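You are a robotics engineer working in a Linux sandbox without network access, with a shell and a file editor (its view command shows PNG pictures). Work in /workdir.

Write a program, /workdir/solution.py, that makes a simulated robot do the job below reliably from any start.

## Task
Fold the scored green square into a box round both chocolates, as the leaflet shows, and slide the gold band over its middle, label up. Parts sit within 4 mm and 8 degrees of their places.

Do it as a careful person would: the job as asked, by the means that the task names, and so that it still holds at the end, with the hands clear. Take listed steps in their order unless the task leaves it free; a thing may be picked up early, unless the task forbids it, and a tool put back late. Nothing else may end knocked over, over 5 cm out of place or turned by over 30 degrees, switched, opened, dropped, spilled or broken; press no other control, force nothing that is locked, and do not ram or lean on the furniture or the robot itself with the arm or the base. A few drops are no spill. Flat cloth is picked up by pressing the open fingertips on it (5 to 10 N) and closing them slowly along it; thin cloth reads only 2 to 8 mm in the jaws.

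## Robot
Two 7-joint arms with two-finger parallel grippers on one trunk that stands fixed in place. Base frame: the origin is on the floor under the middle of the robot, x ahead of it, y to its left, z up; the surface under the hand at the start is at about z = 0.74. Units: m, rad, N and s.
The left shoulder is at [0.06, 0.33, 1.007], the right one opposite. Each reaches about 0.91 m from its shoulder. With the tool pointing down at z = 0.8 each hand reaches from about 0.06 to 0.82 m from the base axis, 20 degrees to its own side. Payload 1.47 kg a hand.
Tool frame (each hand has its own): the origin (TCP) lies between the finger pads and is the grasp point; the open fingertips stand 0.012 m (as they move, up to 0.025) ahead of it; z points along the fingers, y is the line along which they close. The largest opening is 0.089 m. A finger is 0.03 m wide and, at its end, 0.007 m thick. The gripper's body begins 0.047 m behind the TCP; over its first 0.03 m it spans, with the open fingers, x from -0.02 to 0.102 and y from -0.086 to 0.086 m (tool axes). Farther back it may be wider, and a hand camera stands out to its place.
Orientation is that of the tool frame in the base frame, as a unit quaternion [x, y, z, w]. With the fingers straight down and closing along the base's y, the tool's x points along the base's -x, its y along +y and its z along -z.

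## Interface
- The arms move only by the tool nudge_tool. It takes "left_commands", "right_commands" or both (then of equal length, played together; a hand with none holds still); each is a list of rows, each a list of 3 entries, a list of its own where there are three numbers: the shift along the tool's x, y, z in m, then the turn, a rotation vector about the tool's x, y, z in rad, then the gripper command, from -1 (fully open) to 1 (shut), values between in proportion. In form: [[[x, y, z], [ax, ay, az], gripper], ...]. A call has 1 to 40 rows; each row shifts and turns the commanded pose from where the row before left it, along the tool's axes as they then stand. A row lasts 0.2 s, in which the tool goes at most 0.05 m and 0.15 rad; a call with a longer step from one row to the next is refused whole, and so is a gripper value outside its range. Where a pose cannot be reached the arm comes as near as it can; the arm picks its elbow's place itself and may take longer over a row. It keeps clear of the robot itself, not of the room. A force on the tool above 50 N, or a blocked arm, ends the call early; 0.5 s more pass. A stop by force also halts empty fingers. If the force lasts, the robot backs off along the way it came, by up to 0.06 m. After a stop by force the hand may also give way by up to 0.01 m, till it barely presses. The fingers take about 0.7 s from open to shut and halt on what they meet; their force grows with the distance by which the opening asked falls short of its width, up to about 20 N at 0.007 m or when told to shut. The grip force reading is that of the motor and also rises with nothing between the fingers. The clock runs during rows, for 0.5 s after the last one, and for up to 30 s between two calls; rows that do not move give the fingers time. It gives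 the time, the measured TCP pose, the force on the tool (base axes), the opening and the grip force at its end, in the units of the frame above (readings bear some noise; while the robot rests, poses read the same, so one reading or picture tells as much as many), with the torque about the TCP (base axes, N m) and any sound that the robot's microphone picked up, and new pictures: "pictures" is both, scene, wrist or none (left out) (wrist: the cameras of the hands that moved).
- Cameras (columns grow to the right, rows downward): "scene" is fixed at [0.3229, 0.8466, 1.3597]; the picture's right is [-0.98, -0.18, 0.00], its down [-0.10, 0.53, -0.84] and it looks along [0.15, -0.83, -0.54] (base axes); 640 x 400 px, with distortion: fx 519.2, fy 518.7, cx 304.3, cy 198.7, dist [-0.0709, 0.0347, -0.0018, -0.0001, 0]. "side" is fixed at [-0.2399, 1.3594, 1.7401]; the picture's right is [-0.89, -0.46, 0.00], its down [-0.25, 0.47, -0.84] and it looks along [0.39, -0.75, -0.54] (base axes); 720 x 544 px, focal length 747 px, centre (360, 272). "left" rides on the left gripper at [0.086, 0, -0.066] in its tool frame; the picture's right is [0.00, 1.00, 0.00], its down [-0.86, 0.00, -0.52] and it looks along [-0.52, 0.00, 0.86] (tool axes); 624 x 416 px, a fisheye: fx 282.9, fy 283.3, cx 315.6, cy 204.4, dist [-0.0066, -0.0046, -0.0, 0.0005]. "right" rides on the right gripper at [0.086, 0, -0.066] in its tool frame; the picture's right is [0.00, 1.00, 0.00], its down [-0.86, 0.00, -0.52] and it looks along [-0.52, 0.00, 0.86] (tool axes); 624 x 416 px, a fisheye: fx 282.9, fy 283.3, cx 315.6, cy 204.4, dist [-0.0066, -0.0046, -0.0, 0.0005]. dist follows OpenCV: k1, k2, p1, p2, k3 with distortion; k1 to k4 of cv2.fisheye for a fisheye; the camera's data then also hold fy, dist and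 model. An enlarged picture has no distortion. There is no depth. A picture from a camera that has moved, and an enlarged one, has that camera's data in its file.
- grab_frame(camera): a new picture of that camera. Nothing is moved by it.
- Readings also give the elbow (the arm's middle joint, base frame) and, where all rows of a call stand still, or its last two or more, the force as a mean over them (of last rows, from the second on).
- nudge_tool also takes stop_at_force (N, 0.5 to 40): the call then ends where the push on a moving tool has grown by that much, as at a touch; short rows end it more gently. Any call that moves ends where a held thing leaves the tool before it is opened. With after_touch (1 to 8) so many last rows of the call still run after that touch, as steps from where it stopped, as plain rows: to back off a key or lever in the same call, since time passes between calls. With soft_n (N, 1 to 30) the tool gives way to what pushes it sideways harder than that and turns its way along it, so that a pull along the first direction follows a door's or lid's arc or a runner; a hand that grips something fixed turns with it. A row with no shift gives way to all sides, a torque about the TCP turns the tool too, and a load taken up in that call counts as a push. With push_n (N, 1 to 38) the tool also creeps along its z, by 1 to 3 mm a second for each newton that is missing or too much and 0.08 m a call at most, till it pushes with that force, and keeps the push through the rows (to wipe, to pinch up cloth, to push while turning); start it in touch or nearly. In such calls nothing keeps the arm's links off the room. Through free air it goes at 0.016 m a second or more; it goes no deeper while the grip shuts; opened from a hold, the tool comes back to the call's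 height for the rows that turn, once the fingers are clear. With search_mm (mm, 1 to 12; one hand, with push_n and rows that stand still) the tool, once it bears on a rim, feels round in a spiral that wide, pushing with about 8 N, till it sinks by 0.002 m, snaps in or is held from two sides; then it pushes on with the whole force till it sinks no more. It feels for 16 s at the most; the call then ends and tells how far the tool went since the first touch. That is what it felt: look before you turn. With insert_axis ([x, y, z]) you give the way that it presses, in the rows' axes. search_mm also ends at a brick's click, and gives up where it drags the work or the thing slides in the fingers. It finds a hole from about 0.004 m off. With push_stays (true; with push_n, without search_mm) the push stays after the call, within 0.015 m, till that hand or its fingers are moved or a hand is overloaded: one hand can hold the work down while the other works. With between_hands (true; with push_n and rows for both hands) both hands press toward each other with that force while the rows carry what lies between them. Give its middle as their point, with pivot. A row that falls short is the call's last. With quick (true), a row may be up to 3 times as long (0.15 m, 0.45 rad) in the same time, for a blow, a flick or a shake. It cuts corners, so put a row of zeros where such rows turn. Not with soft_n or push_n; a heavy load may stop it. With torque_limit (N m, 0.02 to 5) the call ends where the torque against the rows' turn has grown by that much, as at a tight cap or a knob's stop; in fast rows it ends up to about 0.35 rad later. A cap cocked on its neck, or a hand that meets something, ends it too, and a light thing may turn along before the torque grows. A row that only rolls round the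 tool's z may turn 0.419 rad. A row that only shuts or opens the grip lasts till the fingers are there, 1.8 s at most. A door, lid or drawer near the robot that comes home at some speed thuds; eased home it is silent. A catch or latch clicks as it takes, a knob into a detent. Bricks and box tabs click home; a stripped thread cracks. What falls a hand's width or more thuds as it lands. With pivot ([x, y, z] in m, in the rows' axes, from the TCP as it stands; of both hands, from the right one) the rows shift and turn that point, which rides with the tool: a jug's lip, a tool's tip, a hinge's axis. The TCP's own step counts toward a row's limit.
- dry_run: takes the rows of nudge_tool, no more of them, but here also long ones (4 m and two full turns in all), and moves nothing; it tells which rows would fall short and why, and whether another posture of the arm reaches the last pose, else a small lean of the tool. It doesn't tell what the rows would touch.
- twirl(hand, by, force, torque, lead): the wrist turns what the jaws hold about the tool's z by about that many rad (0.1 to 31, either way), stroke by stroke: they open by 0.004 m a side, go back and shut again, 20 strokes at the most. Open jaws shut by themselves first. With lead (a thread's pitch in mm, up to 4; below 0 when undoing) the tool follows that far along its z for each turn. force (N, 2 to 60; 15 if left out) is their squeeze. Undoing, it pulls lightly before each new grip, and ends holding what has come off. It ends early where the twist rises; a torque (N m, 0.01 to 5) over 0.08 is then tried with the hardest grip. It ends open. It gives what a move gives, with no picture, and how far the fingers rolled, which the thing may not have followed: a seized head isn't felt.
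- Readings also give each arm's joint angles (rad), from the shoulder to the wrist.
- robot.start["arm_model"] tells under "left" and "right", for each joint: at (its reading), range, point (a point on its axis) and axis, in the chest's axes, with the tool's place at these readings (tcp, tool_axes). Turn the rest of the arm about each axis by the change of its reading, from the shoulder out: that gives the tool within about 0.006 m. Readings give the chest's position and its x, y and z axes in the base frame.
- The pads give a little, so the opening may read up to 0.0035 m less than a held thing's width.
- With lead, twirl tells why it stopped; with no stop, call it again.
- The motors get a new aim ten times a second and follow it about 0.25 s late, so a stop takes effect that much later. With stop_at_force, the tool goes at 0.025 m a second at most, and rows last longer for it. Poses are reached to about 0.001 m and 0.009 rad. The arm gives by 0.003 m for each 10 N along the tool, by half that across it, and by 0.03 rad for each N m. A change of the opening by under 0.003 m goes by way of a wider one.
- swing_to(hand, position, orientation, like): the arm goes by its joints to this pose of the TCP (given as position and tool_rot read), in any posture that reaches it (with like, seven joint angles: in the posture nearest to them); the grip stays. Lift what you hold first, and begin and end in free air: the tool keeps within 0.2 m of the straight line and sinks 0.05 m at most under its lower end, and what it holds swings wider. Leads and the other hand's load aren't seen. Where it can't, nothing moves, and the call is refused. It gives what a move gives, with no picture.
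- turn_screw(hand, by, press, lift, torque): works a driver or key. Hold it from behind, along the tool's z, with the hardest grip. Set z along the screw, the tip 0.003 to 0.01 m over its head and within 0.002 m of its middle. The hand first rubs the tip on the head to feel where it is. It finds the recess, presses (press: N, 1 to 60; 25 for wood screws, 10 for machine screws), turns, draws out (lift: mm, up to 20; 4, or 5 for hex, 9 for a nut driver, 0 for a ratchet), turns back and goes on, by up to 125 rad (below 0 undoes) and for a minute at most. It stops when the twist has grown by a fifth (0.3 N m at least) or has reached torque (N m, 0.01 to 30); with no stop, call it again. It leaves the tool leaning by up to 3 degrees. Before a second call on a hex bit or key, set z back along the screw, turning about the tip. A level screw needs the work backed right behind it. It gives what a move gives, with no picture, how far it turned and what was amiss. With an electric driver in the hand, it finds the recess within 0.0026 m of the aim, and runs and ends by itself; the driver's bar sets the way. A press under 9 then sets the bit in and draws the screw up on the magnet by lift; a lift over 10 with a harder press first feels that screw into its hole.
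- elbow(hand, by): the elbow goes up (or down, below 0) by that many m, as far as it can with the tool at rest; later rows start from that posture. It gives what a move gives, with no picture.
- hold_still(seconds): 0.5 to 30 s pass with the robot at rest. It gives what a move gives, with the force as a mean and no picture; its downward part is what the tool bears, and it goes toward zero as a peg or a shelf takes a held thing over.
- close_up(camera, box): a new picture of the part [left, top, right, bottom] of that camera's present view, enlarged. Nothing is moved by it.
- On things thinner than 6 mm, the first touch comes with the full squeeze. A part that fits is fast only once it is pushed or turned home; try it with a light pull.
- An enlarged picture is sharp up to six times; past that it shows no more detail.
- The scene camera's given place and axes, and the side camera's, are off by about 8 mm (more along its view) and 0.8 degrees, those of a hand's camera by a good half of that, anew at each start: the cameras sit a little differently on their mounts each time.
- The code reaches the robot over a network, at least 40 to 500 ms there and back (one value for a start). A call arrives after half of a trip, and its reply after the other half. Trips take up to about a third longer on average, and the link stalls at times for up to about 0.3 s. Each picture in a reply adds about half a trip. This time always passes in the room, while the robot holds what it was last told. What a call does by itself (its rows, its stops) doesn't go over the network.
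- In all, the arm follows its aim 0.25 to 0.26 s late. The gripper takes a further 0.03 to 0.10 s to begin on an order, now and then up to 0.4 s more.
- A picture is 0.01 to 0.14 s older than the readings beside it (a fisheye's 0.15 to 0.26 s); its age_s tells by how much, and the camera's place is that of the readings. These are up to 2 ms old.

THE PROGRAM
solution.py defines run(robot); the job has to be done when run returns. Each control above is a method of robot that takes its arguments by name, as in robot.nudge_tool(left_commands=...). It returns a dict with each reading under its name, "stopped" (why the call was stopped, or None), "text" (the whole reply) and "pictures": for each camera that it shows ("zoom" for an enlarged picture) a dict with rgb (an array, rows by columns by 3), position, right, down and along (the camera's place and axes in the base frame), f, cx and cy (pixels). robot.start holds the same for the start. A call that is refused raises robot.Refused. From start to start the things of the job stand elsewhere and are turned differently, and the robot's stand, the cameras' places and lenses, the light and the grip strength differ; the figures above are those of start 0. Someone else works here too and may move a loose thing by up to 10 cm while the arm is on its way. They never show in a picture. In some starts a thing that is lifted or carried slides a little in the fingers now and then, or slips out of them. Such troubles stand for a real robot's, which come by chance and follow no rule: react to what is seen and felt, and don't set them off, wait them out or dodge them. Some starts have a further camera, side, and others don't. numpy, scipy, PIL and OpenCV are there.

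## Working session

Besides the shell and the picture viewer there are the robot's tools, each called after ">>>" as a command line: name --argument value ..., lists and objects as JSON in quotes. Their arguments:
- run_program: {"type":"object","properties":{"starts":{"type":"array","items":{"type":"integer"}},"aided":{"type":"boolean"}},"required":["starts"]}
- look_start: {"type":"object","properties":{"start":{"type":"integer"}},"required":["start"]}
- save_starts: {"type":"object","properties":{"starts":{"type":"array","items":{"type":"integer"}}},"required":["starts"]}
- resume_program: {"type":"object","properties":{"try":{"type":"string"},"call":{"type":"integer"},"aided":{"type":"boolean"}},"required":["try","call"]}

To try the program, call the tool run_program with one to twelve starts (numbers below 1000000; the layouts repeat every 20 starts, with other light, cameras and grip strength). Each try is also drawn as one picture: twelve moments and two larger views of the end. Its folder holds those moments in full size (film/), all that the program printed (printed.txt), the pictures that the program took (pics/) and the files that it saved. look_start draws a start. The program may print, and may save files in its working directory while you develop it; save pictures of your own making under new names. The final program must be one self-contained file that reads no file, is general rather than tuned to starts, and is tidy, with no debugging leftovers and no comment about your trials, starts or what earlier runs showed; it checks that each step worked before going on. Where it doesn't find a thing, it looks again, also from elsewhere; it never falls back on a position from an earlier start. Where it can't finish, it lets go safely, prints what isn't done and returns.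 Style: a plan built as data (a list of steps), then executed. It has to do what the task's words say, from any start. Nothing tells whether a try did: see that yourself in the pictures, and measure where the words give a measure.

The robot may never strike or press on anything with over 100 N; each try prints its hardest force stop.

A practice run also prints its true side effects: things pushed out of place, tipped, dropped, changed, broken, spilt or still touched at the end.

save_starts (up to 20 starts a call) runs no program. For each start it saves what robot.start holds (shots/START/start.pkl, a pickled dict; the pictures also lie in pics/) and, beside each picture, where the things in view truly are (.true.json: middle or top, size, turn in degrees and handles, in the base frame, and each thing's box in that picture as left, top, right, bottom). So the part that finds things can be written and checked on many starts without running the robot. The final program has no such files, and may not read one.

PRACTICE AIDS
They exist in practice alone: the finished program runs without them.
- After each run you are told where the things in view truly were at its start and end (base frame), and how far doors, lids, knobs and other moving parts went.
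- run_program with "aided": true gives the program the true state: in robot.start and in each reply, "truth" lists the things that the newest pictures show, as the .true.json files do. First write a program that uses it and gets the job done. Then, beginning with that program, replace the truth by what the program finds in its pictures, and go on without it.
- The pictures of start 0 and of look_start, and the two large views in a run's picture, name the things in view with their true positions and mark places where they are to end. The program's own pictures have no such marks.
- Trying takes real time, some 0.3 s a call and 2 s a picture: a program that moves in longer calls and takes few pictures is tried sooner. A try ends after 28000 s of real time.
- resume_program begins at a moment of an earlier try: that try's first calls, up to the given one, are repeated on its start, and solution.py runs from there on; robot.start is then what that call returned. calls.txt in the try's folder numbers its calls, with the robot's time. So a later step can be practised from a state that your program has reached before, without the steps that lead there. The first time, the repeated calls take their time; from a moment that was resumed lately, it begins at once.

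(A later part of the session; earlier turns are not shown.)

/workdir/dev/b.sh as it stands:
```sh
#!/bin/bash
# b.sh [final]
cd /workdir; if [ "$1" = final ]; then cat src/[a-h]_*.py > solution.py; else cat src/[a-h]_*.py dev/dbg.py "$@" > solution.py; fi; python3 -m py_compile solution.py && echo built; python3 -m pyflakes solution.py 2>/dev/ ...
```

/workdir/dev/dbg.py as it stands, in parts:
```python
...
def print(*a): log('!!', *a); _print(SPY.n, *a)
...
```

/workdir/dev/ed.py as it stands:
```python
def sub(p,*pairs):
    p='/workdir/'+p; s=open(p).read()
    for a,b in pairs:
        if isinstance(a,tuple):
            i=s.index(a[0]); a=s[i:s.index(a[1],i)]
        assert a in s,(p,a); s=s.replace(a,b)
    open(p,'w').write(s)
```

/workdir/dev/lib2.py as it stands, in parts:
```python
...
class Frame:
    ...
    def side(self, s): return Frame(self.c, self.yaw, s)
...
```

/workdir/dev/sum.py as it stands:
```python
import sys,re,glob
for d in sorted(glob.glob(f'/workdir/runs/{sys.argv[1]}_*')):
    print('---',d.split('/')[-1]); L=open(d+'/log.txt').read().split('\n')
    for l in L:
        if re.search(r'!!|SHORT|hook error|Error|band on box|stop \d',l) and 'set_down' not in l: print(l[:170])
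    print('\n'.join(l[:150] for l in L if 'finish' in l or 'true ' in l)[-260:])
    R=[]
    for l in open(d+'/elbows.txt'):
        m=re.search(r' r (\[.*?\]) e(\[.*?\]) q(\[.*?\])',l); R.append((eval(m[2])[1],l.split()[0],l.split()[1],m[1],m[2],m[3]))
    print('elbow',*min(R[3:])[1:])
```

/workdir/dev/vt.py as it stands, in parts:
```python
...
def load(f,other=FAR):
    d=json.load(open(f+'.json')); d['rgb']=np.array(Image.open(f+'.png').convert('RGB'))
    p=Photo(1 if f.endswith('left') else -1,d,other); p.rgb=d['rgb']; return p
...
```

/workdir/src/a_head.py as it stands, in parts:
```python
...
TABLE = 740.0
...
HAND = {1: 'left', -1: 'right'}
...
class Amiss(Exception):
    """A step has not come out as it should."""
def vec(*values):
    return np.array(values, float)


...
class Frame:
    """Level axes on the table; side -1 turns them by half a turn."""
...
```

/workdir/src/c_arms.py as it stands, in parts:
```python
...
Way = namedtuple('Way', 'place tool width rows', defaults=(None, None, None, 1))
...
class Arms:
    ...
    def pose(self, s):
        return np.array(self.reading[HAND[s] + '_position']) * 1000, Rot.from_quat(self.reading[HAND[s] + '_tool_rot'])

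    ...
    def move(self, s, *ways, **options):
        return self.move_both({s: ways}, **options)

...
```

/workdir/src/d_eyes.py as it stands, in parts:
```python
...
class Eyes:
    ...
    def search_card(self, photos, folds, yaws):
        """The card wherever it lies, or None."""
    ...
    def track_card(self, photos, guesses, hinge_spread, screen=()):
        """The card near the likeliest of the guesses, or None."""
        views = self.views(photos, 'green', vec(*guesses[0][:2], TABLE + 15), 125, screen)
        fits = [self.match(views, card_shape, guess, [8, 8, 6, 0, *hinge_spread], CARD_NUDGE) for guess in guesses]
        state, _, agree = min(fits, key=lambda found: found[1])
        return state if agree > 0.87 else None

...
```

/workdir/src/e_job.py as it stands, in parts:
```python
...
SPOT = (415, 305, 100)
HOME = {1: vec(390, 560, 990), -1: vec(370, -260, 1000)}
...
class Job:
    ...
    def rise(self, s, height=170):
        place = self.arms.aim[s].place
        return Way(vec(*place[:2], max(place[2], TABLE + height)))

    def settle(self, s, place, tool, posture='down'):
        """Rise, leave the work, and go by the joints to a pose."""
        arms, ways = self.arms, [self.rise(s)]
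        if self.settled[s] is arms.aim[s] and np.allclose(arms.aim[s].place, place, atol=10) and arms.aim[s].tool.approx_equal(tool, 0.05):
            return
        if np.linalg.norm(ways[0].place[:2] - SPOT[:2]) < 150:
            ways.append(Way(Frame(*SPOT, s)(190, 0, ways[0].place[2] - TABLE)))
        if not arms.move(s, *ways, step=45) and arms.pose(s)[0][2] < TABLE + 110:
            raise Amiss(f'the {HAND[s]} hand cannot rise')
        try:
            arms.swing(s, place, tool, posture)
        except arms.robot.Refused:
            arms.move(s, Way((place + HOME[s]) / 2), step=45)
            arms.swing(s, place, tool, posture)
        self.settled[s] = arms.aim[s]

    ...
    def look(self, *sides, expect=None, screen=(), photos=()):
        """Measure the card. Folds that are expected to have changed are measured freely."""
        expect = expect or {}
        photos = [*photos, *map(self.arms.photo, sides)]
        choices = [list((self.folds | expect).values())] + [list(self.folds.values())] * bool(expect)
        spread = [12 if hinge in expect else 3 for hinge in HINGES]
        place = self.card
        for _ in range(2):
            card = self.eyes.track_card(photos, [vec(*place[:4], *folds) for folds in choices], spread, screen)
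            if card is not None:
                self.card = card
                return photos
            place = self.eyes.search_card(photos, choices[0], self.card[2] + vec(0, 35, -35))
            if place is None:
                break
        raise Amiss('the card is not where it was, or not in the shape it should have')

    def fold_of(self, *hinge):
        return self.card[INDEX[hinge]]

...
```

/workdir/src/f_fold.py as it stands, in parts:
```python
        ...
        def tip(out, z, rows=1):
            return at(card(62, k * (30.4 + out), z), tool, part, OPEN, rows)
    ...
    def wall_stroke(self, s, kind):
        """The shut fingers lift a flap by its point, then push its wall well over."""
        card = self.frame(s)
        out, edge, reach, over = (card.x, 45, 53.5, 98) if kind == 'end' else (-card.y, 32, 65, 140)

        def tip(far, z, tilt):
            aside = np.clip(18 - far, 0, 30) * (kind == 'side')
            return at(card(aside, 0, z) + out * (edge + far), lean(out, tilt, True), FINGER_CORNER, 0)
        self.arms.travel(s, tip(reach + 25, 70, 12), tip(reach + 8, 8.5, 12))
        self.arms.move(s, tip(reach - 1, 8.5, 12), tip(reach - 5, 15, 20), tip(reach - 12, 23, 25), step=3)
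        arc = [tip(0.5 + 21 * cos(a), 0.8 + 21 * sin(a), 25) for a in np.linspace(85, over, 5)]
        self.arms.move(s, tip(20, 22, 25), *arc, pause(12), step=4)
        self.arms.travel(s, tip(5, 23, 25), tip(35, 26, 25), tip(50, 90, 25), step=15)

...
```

```bash
cd /workdir; for r in 032_start8 032_start12; do grep 'wall_stroke<fold_till<raise_si' runs/$r/elbows.txt | tail -4 | cut -c1-4,36-215; done; python3 - <<'E'
exec(open('dev/ed.py').read())
sub('src/e_job.py',
(("        place = self.card\n        for _ in range(2):","    def fold_of"),'''
        def track(place):
            return self.eyes.track_card(photos, [vec(*place[:4], *folds) for folds in choices], spread, screen)
        card = track(self.card)
        if card is None or np.any(np.abs(card[:3] - self.card[:3]) > (6, 6, 4)):
            place = self.eyes.search_card(photos, choices[0], self.card[2] + vec(0, 30, -30, 60, -60, 90))
            card = card if place is None else track(place)
        if card is None:
            raise Amiss('the card is not where it was, or not in the shape it should have')
        self.card = card
        return photos

'''),
(("    def settle(","        try:\n            arms.swing"),'''    def leave_work(self, s):
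        """Rise, and if the hand is over the work, go to its own side."""
        arms, spot = self.arms, Frame(*SPOT, s)
        place = self.rise(s).place
        if np.linalg.norm(place[:2] - SPOT[:2]) < 150:
            arms.move(s, self.rise(s, 110), Way(spot(190, 0, place[2] - TABLE)), step=45)
        if not arms.move(s, self.rise(s), step=45) and arms.pose(s)[0][2] < TABLE + 110:
            raise Amiss(f'the {HAND[s]} hand cannot rise')

    def settle(self, s, place, tool, posture='down'):
        """Leave the work, and go by the joints to a pose."""
        arms = self.arms
        if self.settled[s] is arms.aim[s] and np.allclose(arms.aim[s].place, place, atol=10) and arms.aim[s].tool.approx_equal(tool, 0.05):
            return
        self.leave_work(s)
'''),
("            arms.move(s, Way((place + HOME[s]) / 2), step=45)\n","            if -s not in self.clamping:\n                self.leave_work(-s)\n            arms.move(s, Way((place + HOME[s]) / 2), step=45)\n"))
E
```

```text
224 l [432,327,769] e[180,358,1280] q[-0.2,0.3,-0.1,2.5,1.1,0.9,-2.6] r [290,285,768] e[168,-102,1166] q[1.1,0.8,0.2,1.5,-0.5,0.8,-1.7]
225 l [432,327,769] e[180,358,1280] q[-0.2,0.3,-0.1,2.5,1.1,0.9,-2.6] r [309,288,779] e[144,-98,1175] q[1.2,0.8,0.1,1.5,-0.7,0.8,-1.5]
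226 l [433,328,769] e[180,358,1280] q[-0.2,0.3,-0.1,2.5,1.1,0.9,-2.6] r [381,269,770] e[172,-104,1164] q[1.1,0.8,0.1,1.5,-0.7,0.7,-1.6]
227 l [433,328,769] e[180,358,1280] q[-0.2,0.3,-0.1,2.5,1.1,0.9,-2.6] r [311,288,842] e[140,-118,1198] q[1.2,0.7,0.2,1.5,-0.7,0.9,-1.6]
248 l [428,329,769] e[170,357,1282] q[-0.2,0.2,-0.1,2.5,1.1,0.9,-2.6] r [295,278,770] e[172,-110,1173] q[1.0,0.8,0.3,1.5,-0.5,0.8,-1.8]
249 l [428,329,769] e[172,358,1281] q[-0.2,0.2,-0.1,2.5,1.1,0.9,-2.6] r [310,282,778] e[148,-106,1183] q[1.2,0.8,0.1,1.6,-0.7,0.7,-1.6]
250 l [429,329,769] e[172,358,1281] q[-0.2,0.2,-0.1,2.5,1.1,0.9,-2.6] r [384,270,770] e[178,-112,1169] q[1.1,0.8,0.1,1.5,-0.7,0.7,-1.7]
251 l [428,329,769] e[172,358,1281] q[-0.2,0.2,-0.1,2.5,1.1,0.9,-2.6] r [314,283,844] e[144,-127,1206] q[1.1,0.7,0.2,1.6,-0.7,0.8,-1.7]
```

```bash
cd /workdir; python3 - <<'E'
exec(open('dev/ed.py').read())
sub('src/f_fold.py',("tip(5, 23, 25), tip(35, 26, 25), tip(50, 90, 25), step=15)","tip(5, 23, 25), tip(35, 26, 25), tip(48, 50, 16), tip(50, 90, 10), step=15)"))
E
dev/b.sh
```

```text
built
```

>>> run_program --starts '[19,14]' --aided true

```text
start 19: the program ran to its end; ended at 942 s after 523 calls; force stops 0; side effects: none; picture: runs/035_start19/film.png
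truly, at the start (base frame, m): scored green square middle [0.411, 0.171, 0.741], turned 172.0 degrees; gold paper band middle [0.558, 0.17, 0.758], turned -38.0 degrees; round chocolate middle [0.366, -0.128, 0.752], turned 109.0 degrees; round chocolate middle [0.53, -0.181, 0.749], turned -172.0 degrees; swap trimmings board middle [0.471, -0.061, 0.743], turned -85.0 degrees; scored green square front point middle [0.422, 0.243, 0.751], turned to 16.0 degrees (shut 86.0, open 0.0); scored green square front wall middle [0.418, 0.216, 0.743], turned to 9.0 degrees (shut 90.0, open 0.0); scored green square left front tab middle [0.471, 0.201, 0.746], turned to 22.0 degrees (shut 90.0, open 0.0); scored green square right front tab middle [0.362, 0.217, 0.746], turned to 22.0 degrees (shut 90.0, open 0.0); scored green square left point middle [0.491, 0.159, 0.749], turned to 16.0 degrees (shut 90.0, open 0.0); scored green square right point middle [0.331, 0.182, 0.749], turned to 16.0 degrees (shut 90.0, open 0.0); scored green square left wall middle [0.468, 0.162, 0.743], turned to 8.9 degrees (shut 90.0, open 0.0); scored green square right wall middle [0.354, 0.179, 0.743], turned to 8.9 degrees (shut 90.0, open 0.0); scored green square back point middle [0.4, 0.098, 0.751], turned to 16.0 degrees (shut 90.0, open 0.0); scored green square left back tab middle [0.46, 0.124, 0.746], turned to 22.0 degrees (shut 90.0, open 0.0); scored green square back wall middle [0.404, 0.125, 0.743], turned to 9.0 degrees (shut 90.0, open 0.0)
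truly, at the end (base frame, m): scored green square middle [0.418, 0.307, 0.742], turned 106.0 degrees; gold paper band middle [0.418, 0.306, 0.758], turned -74.0 degrees; round chocolate middle [0.414, 0.327, 0.751], turned 96.0 degrees; round chocolate middle [0.424, 0.285, 0.751], turned -146.0 degrees; scored green square right point middle [0.409, 0.337, 0.768], turned to 84.0 degrees (shut 90.0, open 0.0); scored green square right wall middle [0.406, 0.349, 0.755], turned to 93.6 degrees (shut 90.0, open 0.0); scored green square left point middle [0.428, 0.276, 0.768], turned to 85.3 degrees (shut 90.0, open 0.0); scored green square left wall middle [0.431, 0.264, 0.755], turned to 92.4 degrees (shut 90.0, open 0.0); scored green square right front tab middle [0.438, 0.349, 0.752], turned to 89.9 degrees (shut 90.0, open 0.0); scored green square left back tab middle [0.399, 0.264, 0.752], turned to 89.7 degrees (shut 90.0, open 0.0); scored green square right back tab middle [0.379, 0.332, 0.752], turned to 89.7 degrees (shut 90.0, open 0.0); scored green square left front tab middle [0.458, 0.281, 0.752], turned to 89.9 degrees (shut 90.0, open 0.0); scored green square front point middle [0.434, 0.311, 0.771], turned to 82.8 degrees (shut 86.0, open 0.0); scored green square back point middle [0.403, 0.302, 0.77], turned to 87.5 degrees (shut 90.0, open 0.0); scored green square front wall middle [0.449, 0.316, 0.755], turned to 91.0 degrees (shut 90.0, open 0.0); scored green square back wall middle [0.388, 0.298, 0.755], turned to 91.0 degrees (shut 90.0, open 0.0)
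truly, parts that move: scored green square front point turns from 86 (shut) to 0 (open) degrees: 16 at the start, -12.4 to 87.9 on the way, 82.8 at the end; scored green square front wall turns from 90 (shut) to 0 (open) degrees: 9 at the start, 2.1 to 135.1 on the way, 91 at the end; scored green square left front tab turns from 90 (shut) to 0 (open) degrees: 22 at the start, 22 to 146.7 on the way, 89.9 at the end; scored green square right front tab turns from 90 (shut) to 0 (open) degrees: 22 at the start, 22 to 146.4 on the way, 89.9 at the end; scored green square left point turns from 90 (shut) to 0 (open) degrees: 16 at the start, 16 to 108 on the way, 85.3 at the end; scored green square right point turns from 90 (shut) to 0 (open) degrees: 16 at the start, 16 to 110 on the way, 84 at the end; scored green square left wall turns from 90 (shut) to 0 (open) degrees: 8.9 at the start, 4.8 to 96.3 on the way, 92.4 at the end; scored green square right wall turns from 90 (shut) to 0 (open) degrees: 8.9 at the start, 3.6 to 96.1 on the way, 93.6 at the end
523 The box is folded round both chocolates, with the band on its middle.

start 14: the program ran to its end; ended at 923 s after 562 calls; force stops 0; side effects: none; picture: runs/035_start14/film.png
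truly, at the start (base frame, m): scored green square middle [0.368, 0.345, 0.741], turned 88.0 degrees; gold paper band middle [0.52, 0.029, 0.761], turned -110.0 degrees; round chocolate middle [0.407, 0.2, 0.749], turned -81.0 degrees; round chocolate middle [0.475, 0.206, 0.749], turned -50.0 degrees; scored green square back point middle [0.295, 0.347, 0.751], turned to 16.0 degrees (shut 90.0, open 0.0); scored green square right back tab middle [0.331, 0.401, 0.746], turned to 22.0 degrees (shut 90.0, open 0.0); scored green square right point middle [0.371, 0.426, 0.749], turned to 16.0 degrees (shut 90.0, open 0.0); scored green square back wall middle [0.322, 0.346, 0.743], turned to 9.0 degrees (shut 90.0, open 0.0); scored green square right wall middle [0.37, 0.402, 0.743], turned to 8.9 degrees (shut 90.0, open 0.0); scored green square right front tab middle [0.408, 0.399, 0.746], turned to 22.0 degrees (shut 90.0, open 0.0); scored green square left back tab middle [0.328, 0.291, 0.746], turned to 22.0 degrees (shut 90.0, open 0.0); scored green square front wall middle [0.414, 0.343, 0.743], turned to 9.0 degrees (shut 90.0, open 0.0); swap trimmings board middle [0.387, -0.002, 0.743], turned -102.0 degrees; scored green square left wall middle [0.366, 0.287, 0.743], turned to 8.9 degrees (shut 90.0, open 0.0); scored green square front point middle [0.441, 0.342, 0.751], turned to 16.0 degrees (shut 86.0, open 0.0); scored green square left point middle [0.365, 0.264, 0.749], turned to 16.0 degrees (shut 90.0, open 0.0)
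truly, at the end (base frame, m): scored green square middle [0.417, 0.317, 0.742], turned 103.0 degrees; gold paper band middle [0.417, 0.319, 0.758], turned -78.0 degrees; round chocolate middle [0.42, 0.295, 0.751], turned -58.0 degrees; round chocolate middle [0.413, 0.335, 0.751], turned -50.0 degrees; scored green square right point middle [0.41, 0.349, 0.768], turned to 86.6 degrees (shut 90.0, open 0.0); scored green square right wall middle [0.407, 0.361, 0.755], turned to 91.0 degrees (shut 90.0, open 0.0); scored green square right front tab middle [0.439, 0.359, 0.752], turned to 89.7 degrees (shut 90.0, open 0.0); scored green square right back tab middle [0.379, 0.345, 0.752], turned to 89.8 degrees (shut 90.0, open 0.0); swap trimmings board middle [0.387, -0.002, 0.743], turned -102.0 degrees; scored green square left point middle [0.425, 0.285, 0.768], turned to 86.6 degrees (shut 90.0, open 0.0); scored green square left wall middle [0.427, 0.274, 0.755], turned to 91.1 degrees (shut 90.0, open 0.0); scored green square front point middle [0.433, 0.321, 0.771], turned to 82.9 degrees (shut 86.0, open 0.0); scored green square back point middle [0.401, 0.313, 0.77], turned to 87.5 degrees (shut 90.0, open 0.0); scored green square left back tab middle [0.396, 0.275, 0.752], turned to 89.8 degrees (shut 90.0, open 0.0); scored green square left front tab middle [0.455, 0.289, 0.752], turned to 89.7 degrees (shut 90.0, open 0.0); scored green square front wall middle [0.448, 0.324, 0.755], turned to 91.0 degrees (shut 90.0, open 0.0)
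truly, parts that move: scored green square back point turns from 90 (shut) to 0 (open) degrees: 16 at the start, -9.4 to 90.3 on the way, 87.5 at the end; scored green square right back tab turns from 90 (shut) to 0 (open) degrees: 22 at the start, 22 to 143.9 on the way, 89.8 at the end; scored green square right point turns from 90 (shut) to 0 (open) degrees: 16 at the start, 16 to 110.5 on the way, 86.6 at the end; scored green square back wall turns from 90 (shut) to 0 (open) degrees: 9 at the start, 1.8 to 133.6 on the way, 91 at the end; scored green square right wall turns from 90 (shut) to 0 (open) degrees: 8.9 at the start, 5.6 to 96.1 on the way, 91 at the end; scored green square right front tab turns from 90 (shut) to 0 (open) degrees: 22 at the start, 22 to 139.8 on the way, 89.7 at the end; scored green square left back tab turns from 90 (shut) to 0 (open) degrees: 22 at the start, 22 to 143.8 on the way, 89.8 at the end; scored green square front wall turns from 90 (shut) to 0 (open) degrees: 9 at the start, 2.1 to 129.9 on the way, 91 at the end
446 slide the band on: the band is no longer where it was seen, label up
562 The box is folded round both chocolates, with the band on its middle.
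```

```bash
cd /workdir; python3 dev/sum.py 035; sed -n '/slide the band on (/,$p' runs/035_start14/log.txt | grep 'band \[\|!!' | head -8 | cut -c1-150; dev/b.sh final; cp solution.py dev/final_v1.py; dev/b.sh
```

```text
--- 035_start14
    stop 125 bring_card<attempt<attempt<run<run<<module><_run stopped in row 5 (left hand): the force on the tool changed by as much
!! slide the band on: the band is no longer where it was seen, label up
    band on box [ 2.3  0.  17.2]
    band on box [ 0.   0.5 17.5]
    band on box [-1.7 -0.4 17.1]
    band on box [-1.8 -0.5 17. ]
    band on box [-1.5 -0.6 17. ]
!! The box is folded round both chocolates, with the band on its middle.
18, 0]]
  560 band_on_box<finish<att  90  90  90  90 |  93  92 |  85  85 |  90  91 |  85  85 @[417.  317.1 103.2] F[[0,0,-1],[-1,-1,0]]
      true                    90  90  90  90 |  91  91 |  87  87 |  91  91 |  88  83 d[0.  0.1 0.2] choc [[-22, 2], [18, 0]]
elbow 8 look_round<find_card<get_ready [440,-118,989] [40,-328,1304] [0.1,-0.2,0.2,2.3,0.7,1.0,-1.6]
--- 035_start19
    stop 90 bring_card<attempt<attempt<run<run<<module><_run stopped in row 5 (left hand): the force on the tool changed by as much
    band on box [ 5.9 -0.1 18.3]
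    band on box [ 0.9 -0.4 18.4]
    band on box [-0.4 -0.4 18.3]
    band on box [ 0.1 -0.4 17.1]
    band on box [-0.1 -0.6 17.4]
!! The box is folded round both chocolates, with the band on its middle.
3, 0]]
  521 band_on_box<finish<att  90  90  90  90 |  92  95 |  85  85 |  91  91 |  85  85 @[418.2 306.7 106.3] F[[0,0,0],[0,0,1]]
      true                    90  90  90  90 |  94  92 |  84  85 |  91  91 |  88  83 d[ 0.2 -0.3  0.3] choc [[21, -2], [-22, 1]]
elbow 4 leave_work<settle<go_home<look [441,-141,1059] [93,-388,1298] [1.5,-0.3,-0.9,2.0,-0.2,1.4,-2.5]
    band [519.5  28.4 761.4 250.   -0.3  -6.2] 0.88 err [-0.5 -0.6  0.4] 0.0 tilt 5
    band [519.1  24.2 739.8 251.5 -17.6  -4.5] 0.37 err [-77.9  -2.8 -18.2] 7.5 tilt 0
!! slide the band on: the band is no longer where it was seen, label up
    band [596.8  26.4 756.4  64.3  -0.3  -1.5] 0.88 err [-0.2 -0.6 -1.6] 0.3 tilt 0
    band [596.6  26.3 757.4  64.2  -0.3  -1. ] 0.91 err [-0.4 -0.7 -0.6] 0.2 tilt 0
    band [446.4 185.9 757.3 -76.7  -1.   -0.1] 0.90 err [-0.6 -0.1 -0.7] 0.3 tilt 0
    band [436.5 226.9 768.9 103.3   1.4   0. ] 0.93 err [-0.5 -0.1 -0.1] 0.3 tilt 0
    band [416.4 314.7 757.2 102.3   0.6  -0. ] 0.92 err [-0.6 -0.3 -0.8] 0.3 tilt 1
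built
built
```

View /workdir/runs/035_start14/film.png

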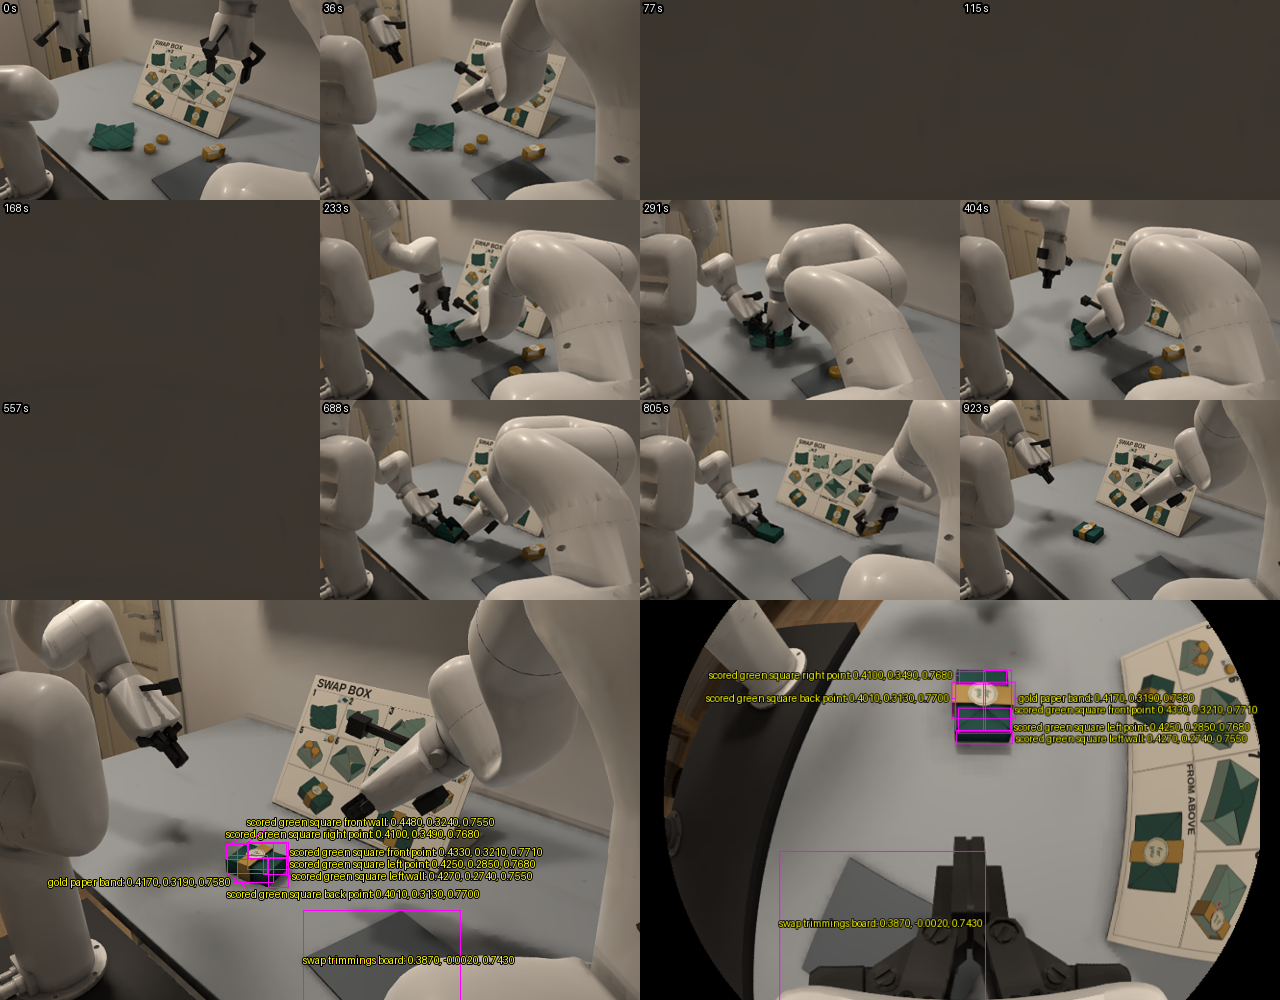

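```bash
cd /workdir; python3 - <<'E'
import json,glob,numpy as np
for S in range(20):
    d=json.load(open(glob.glob(f'shots/{S}/pics/*scene.json')[0])); print(S,np.round(np.array(d['position'])*1000).astype(int).tolist(),end='; ')
E
echo; for r in 035_start14 035_start19; do grep -B1 'true .*choc \[\[' runs/$r/log.txt | grep -v '^--' | paste - - | awk '{print $1,$2}' > /tmp/a; grep 'true .*choc \[\[' runs/$r/log.txt | sed 's/.*choc//' | paste /tmp/a - | uniq -f2; done
```

```text
0 [323, 847, 1360]; 1 [199, 740, 1327]; 2 [50, 716, 1304]; 3 [717, 569, 1461]; 4 [173, 828, 1344]; 5 [294, 685, 1411]; 6 [189, 779, 1318]; 7 [178, 636, 1453]; 8 [-47, 1032, 1566]; 9 [335, 586, 1525]; 10 [138, 574, 1299]; 11 [249, 578, 1498]; 12 [-144, 423, 1425]; 13 [159, 670, 1473]; 14 [-99, -294, 1287]; 15 [93, 759, 1778]; 16 [688, -434, 1468]; 17 [170, 656, 1466]; 18 [-64, -386, 1512]; 19 [52, 970, 1609]; 
307 pack_chocolate<attempt	 [[-22, 1]]
314 pack_chocolate<attempt	 [[-22, 2]]
336 pack_chocolate<attempt	 [[-22, 2], [20, -1]]
345 close_left_end<attempt	 [[-22, 1], [20, -1]]
353 close_left_end<attempt	 [[-21, 1], [20, -1]]
368 close_left_end<attempt	 [[-21, 3], [21, -1]]
379 close_left_end<attempt	 [[-22, 3], [21, 0]]
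388 close_right_end<attemp	 [[-21, 2], [21, -3]]
414 close_right_end<attemp	 [[-21, 2], [20, -1]]
420 close_right_end<attemp	 [[-22, 3], [20, -1]]
436 fold_long_points<attem	 [[-22, 2], [20, -1]]
498 slide_band<attempt<att	 [[-22, 3], [20, 0]]
521 band_on_box<centre_ban	 [[-23, 1], [18, -1]]
529 band_on_box<centre_ban	 [[-23, 0], [18, -1]]
535 band_on_box<free_the_b	 [[-22, 3], [18, 0]]
541 band_on_box<finish<att	 [[-23, 2], [18, 0]]
560 band_on_box<finish<att	 [[-22, 2], [18, 0]]
291 pack_chocolate<attempt	 [[-22, -1]]
298 pack_chocolate<attempt	 [[-23, -1]]
314 pack_chocolate<attempt	 [[-22, -1]]
320 pack_chocolate<attempt	 [[20, -1], [-22, 0]]
329 close_left_end<attempt	 [[20, -1], [-22, -1]]
338 close_left_end<attempt	 [[20, -2], [-22, -2]]
354 close_left_end<attempt	 [[21, -2], [-22, 0]]
365 close_left_end<attempt	 [[21, -1], [-22, 0]]
374 close_right_end<attemp	 [[21, 0], [-22, 0]]
399 close_right_end<attemp	 [[20, -1], [-23, -1]]
405 close_right_end<attemp	 [[20, -1], [-23, 0]]
458 slide_band<attempt<att	 [[20, -1], [-23, -1]]
479 band_on_box<centre_ban	 [[20, -2], [-23, 0]]
521 band_on_box<finish<att	 [[21, -2], [-22, 1]]
```

```bash
cd /workdir; ls; wc -l src/*.py; cat dev/b.sh; cat src/a_head.py src/c_arms.py
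```

```text
__pycache__
all_scene.png
dev
pics
runs
shots
solution.py
src
start0
   62 src/a_head.py
  220 src/b_vision.py
  190 src/c_arms.py
  144 src/d_eyes.py
  280 src/e_job.py
  116 src/f_fold.py
  311 src/g_close.py
   53 src/h_plan.py
 1376 total
#!/bin/bash
# b.sh [final]
cd /workdir; if [ "$1" = final ]; then cat src/[a-h]_*.py > solution.py; else cat src/[a-h]_*.py dev/dbg.py "$@" > solution.py; fi; python3 -m py_compile solution.py && echo built; python3 -m pyflakes solution.py 2>/dev/null | head
"""Fold the scored green square into a box round two chocolates and slide the gold band over it.

Lengths are in mm and angles in degrees throughout; they are converted where the robot is called.
Everything is found with the two hand cameras, by fitting the outlines of known shapes to the pictures.
"""
from collections import namedtuple

import cv2
import numpy as np
from scipy.optimize import least_squares
from scipy.spatial.transform import Rotation as Rot

TABLE = 740.0
UP = np.array([0.0, 0.0, 1.0])
HAND = {1: 'left', -1: 'right'}
SIDES = (1, -1)


class Amiss(Exception):
    """A step has not come out as it should."""


def vec(*values):
    return np.array(values, float)


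def cos(angle):
    return np.cos(np.radians(angle))


def sin(angle):
    return np.sin(np.radians(angle))


def heading(angle):
    return vec(cos(angle), sin(angle), 0)


def turn(axis, angle):
    return Rot.from_rotvec(np.asarray(axis, float) * np.radians(angle))


def nearest_half_turn(angle, near):
    """The angle, give or take half turns, that lies nearest to another."""
    return (angle - near + 90) % 180 - 90 + near


class Frame:
    """Level axes on the table; side -1 turns them by half a turn."""

    def __init__(self, x, y, yaw, side=1):
        self.origin = vec(x, y, TABLE)
        self.x = heading(yaw) * side
        self.y = np.cross(UP, self.x)
        self.axes = np.array([self.x, self.y, UP])

    def __call__(self, x, y, z):
        return self.origin + vec(x, y, z) @ self.axes

    def local(self, point):
        return (point - self.origin) @ self.axes.T


# ---------------------------------------------------------------- arms

Way = namedtuple('Way', 'place tool width rows', defaults=(None, None, None, 1))
OPEN = 89
SHOULDER = {1: vec(60, 330), -1: vec(60, -330)}
ELBOW_LIMIT = -385
FINGER_CORNER = vec(-15, 0, finger_reach(0))
POSTURES = {
    (1, 'reach in'): [-0.4, 0.3, 0, 2.2, 1.1, 1.1, -2.7], (-1, 'reach in'): [0.8, 0.6, 0, 1.6, 1.3, 0.7, -2.2],
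    (1, 'end'): [-0.4, 0.1, 0, 2.3, 0.6, 0.9, 0.9], (-1, 'end'): [0.8, 0.5, 0, 1.7, 0.5, 0.8, 1.8],
    (1, 'side'): [0, 0.4, 0, 1.8, 0.1, 1.3, 0.2], (-1, 'side'): [1.0, 0.5, 0, 1.7, -0.5, 0.9, -1.7]}


def lean(out, tilt, camera_under=False):
    """The tool pointing down and leaning back toward a level direction, its camera on top or underneath."""
    x = out if camera_under else -out
    return turn(np.cross(UP, out), tilt) * Rot.from_matrix(np.array([x, np.cross(-UP, x), -UP]).T)


def at(point, tool, part, width=None, rows=1):
    """The waypoint that brings a part of the hand, given in its own axes, to a point."""
    return Way(point - tool.apply(part), tool, width, rows)


def pause(rows):
    return Way(rows=rows)


class Arms:
    """Both arms, commanded by waypoints in the base frame. Side 1 is the left one and -1 the right one."""

    def __init__(self, robot):
        self.robot, self.reading = robot, robot.start
        self.aim = {s: Way(*self.pose(s), min(self.width(s), OPEN)) for s in SIDES}

    def pose(self, s):
        return np.array(self.reading[HAND[s] + '_position']) * 1000, Rot.from_quat(self.reading[HAND[s] + '_tool_rot'])

    def where(self, s, part):
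        place, tool = self.pose(s)
        return place + tool.apply(part)

    def width(self, s):
        return self.reading[HAND[s] + '_width'] * 1000

    def force(self, s):
        return np.array(self.reading[HAND[s] + '_contact_force'])

    def grip_force(self, s):
        return self.reading[HAND[s] + '_finger_force']

    def by(self, s, shift, rows=1):
        return Way(self.aim[s].place + shift, rows=rows)

    def forget_aim(self, s):
        self.aim[s] = Way(*self.pose(s), self.aim[s].width)

    def spread_out(self, s, ways, step, swivel):
        """Waypoints cut into poses that lie one row apart."""
        last, poses = self.aim[s], []
        for way in ways:
            way = Way(*[old if new is None else new for old, new in zip(last, way)])
            change = (last.tool.inv() * way.tool).as_rotvec()
            count = int(np.ceil(max(way.rows, np.linalg.norm(way.place - last.place) / step, np.linalg.norm(change) / swivel)))
            poses += [Way(last.place + (way.place - last.place) * share, last.tool * Rot.from_rotvec(change * share),
                          last.width + (way.width - last.width) * share) for share in np.arange(1, count + 1) / count]
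            last = way
        return poses

    def rows(self, s, poses):
        rows = []
        for pose in poses:
            last, self.aim[s] = self.aim[s], pose
            rows.append([(last.tool.inv().apply(pose.place - last.place) / 1000).tolist(),
                         (last.tool.inv() * pose.tool).as_rotvec().tolist(), float(np.clip(1 - 2 * pose.width / OPEN, -1, 1))])
        return rows

    def move_both(self, ways, step=30, swivel=0.12, slack=7, **options):
        """Follow each side's waypoints; tell whether the hands arrived, to within the slack."""
        paths = {s: self.spread_out(s, ways[s], step, swivel) for s in ways}
        length = max(map(len, paths.values()))
        paths = {s: path + path[-1:] * (length - len(path)) for s, path in paths.items()}
        for first in range(0, length, 40):
            commands = {HAND[s] + '_commands': self.rows(s, path[first:first + 40]) for s, path in paths.items()}
            self.reading = self.robot.nudge_tool(**commands, **options)
            astray = [s for s in paths if self.reading['stopped'] or np.linalg.norm(self.pose(s)[0] - self.aim[s].place) > slack
                      or (self.pose(s)[1].inv() * self.aim[s].tool).magnitude() > slack / 140]
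            for s in astray:
                self.forget_aim(s)
            if 'held thing left' in (self.reading['stopped'] or ''):
                s = astray[0]
                done = np.argmin([np.linalg.norm(pose.place - self.aim[s].place) for pose in paths[s]])
                return self.move_both({s: path[done:] for s, path in paths.items()}, step, swivel, slack, **options)
            self.tuck_elbow()
            if astray:
                return False
        return True

    def tuck_elbow(self):
        """The right elbow stays off the wall beside the table."""
        if self.reading['right_elbow'][1] * 1000 < ELBOW_LIMIT and self.reading['right_elbow'][2] < 1.28:
            self.reading = {**self.robot.elbow(hand='right', by=0.1), 'stopped': self.reading['stopped']}

    def move(self, s, *ways, **options):
        return self.move_both({s: ways}, **options)

    def travel(self, s, *ways, **options):
        """A move that has to arrive."""
        if not self.move(s, *ways, **options):
            raise Amiss(f'the {HAND[s]} hand did not get through ({self.reading["stopped"] or "out of reach"})')

    def jaws(self, s, width, wait=0):
        self.move(s, Way(width=width), *[pause(wait)] * (wait > 0))

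    def solve(self, s, place, tool, seed):
        """Joint angles near the seed that reach a pose, with the elbow on top and the right one a little inward."""
        model = self.robot.start['arm_model'][HAND[s]]
        chest = np.array(self.robot.start['chest position'])

        def residual(angles):
            turned, shift, joints = np.eye(3), chest, []
            for zero, point, axis, angle in zip(model['at'], model['point'], model['axis'], angles):
                joints.append(turned @ point + shift)
                turned = turned @ cv2.Rodrigues(np.multiply(axis, angle - zero))[0]
                shift = joints[-1] - turned @ point
            twist = cv2.Rodrigues(turned @ np.transpose(model['tool_axes']) @ tool.as_matrix().T)[0].ravel()
            outward = min(joints[3][1] + 0.315, 0)
            return np.concatenate([(turned @ model['tcp'] + shift - place / 1000) * 5, twist, [outward], 0.02 * (angles - seed)])
        low, high = np.transpose(model['range'])
        return least_squares(residual, np.clip(seed, low + 0.05, high - 0.05), bounds=(low, high)).x

    def swing(self, s, place, tool, posture):
        """Go by the joints into a named posture; 'down' is for a hand that hangs or leans a little."""
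        if posture == 'down':
            arm = complex(*(place[:2] - SHOULDER[s]))
            seed = [-s * np.angle(arm), 0, 0, 2, 0, 1, s * np.angle(complex(*tool.as_matrix()[:2, 0]) / arm)]
        else:
            seed = POSTURES[s, posture]
        self.reading = self.robot.swing_to(hand=HAND[s], position=(place / 1000).tolist(), orientation=tool.as_quat().tolist(),
                                           like=self.solve(s, place, tool, np.array(seed)).tolist())
        self.forget_aim(s)
        if np.linalg.norm(self.aim[s].place - place) > 10:
            raise Amiss(f'the {HAND[s]} arm did not get into its posture')

    def press(self, directions, force, tries=8):
        """Creep on along each side's direction till it pushes with about this force; tell whether it does."""
        self.move_both({s: [pause(3)] for s in directions})
        for _ in range(tries):
            lack = {s: force + self.force(s) @ direction for s, direction in directions.items()}
            if max(lack.values()) < 0.2 * force:
                return True
            self.move_both({s: [self.by(s, direction * np.clip(0.38 * lack[s], 0, 1.8)), pause(3)]
                            for s, direction in directions.items()})
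        return False

    def shift_exactly(self, shifts, within, against=None):
        """Small shifts, made good by the readings where the joints stick, or where the hand pushed against gives way."""
        def place(s):
            return self.pose(s)[0] - (self.pose(against)[0] if against else 0)
        goals = {s: place(s) + shift for s, shift in shifts.items()}
        along = {s: shift / np.linalg.norm(shift) for s, shift in shifts.items()}
        for _ in range(7 if against else 4):
            lack = {s: (goals[s] - place(s)) @ along[s] for s in shifts}
            if max(map(abs, lack.values())) < within or max(np.linalg.norm(self.force(s)) for s in shifts) > 28:
                return
            self.move_both({s: [self.by(s, along[s] * (1 if against else 0.8) * lack[s] * (abs(lack[s]) > within)), pause(3)]
                            for s in shifts}, step=4, slack=25)

    def squeeze(self, s, width, force, least):
        """Shut on something of about this width; tell whether something at least so wide is held."""
        ask = width - force / 2.9
        for _ in range(3):
            self.jaws(s, ask, wait=3)
            if self.grip_force(s) > 0.7 * force or self.width(s) < least:
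                break
            ask = min(ask - 0.5, self.width(s) - force / 2.9)
        return self.holds(s, least)

    def holds(self, s, least):
        return self.width(s) > max(least, self.aim[s].width + 0.6) and self.grip_force(s) > 1.5

    def wait(self, seconds):
        self.reading = self.robot.hold_still(seconds=seconds)

    def photo(self, s):
        self.wait(0.5)
        picture = self.robot.grab_frame(camera=HAND[s])['pictures'][HAND[s]]
        return Photo(s, picture, (*self.pose(-s), self.width(-s)))
```

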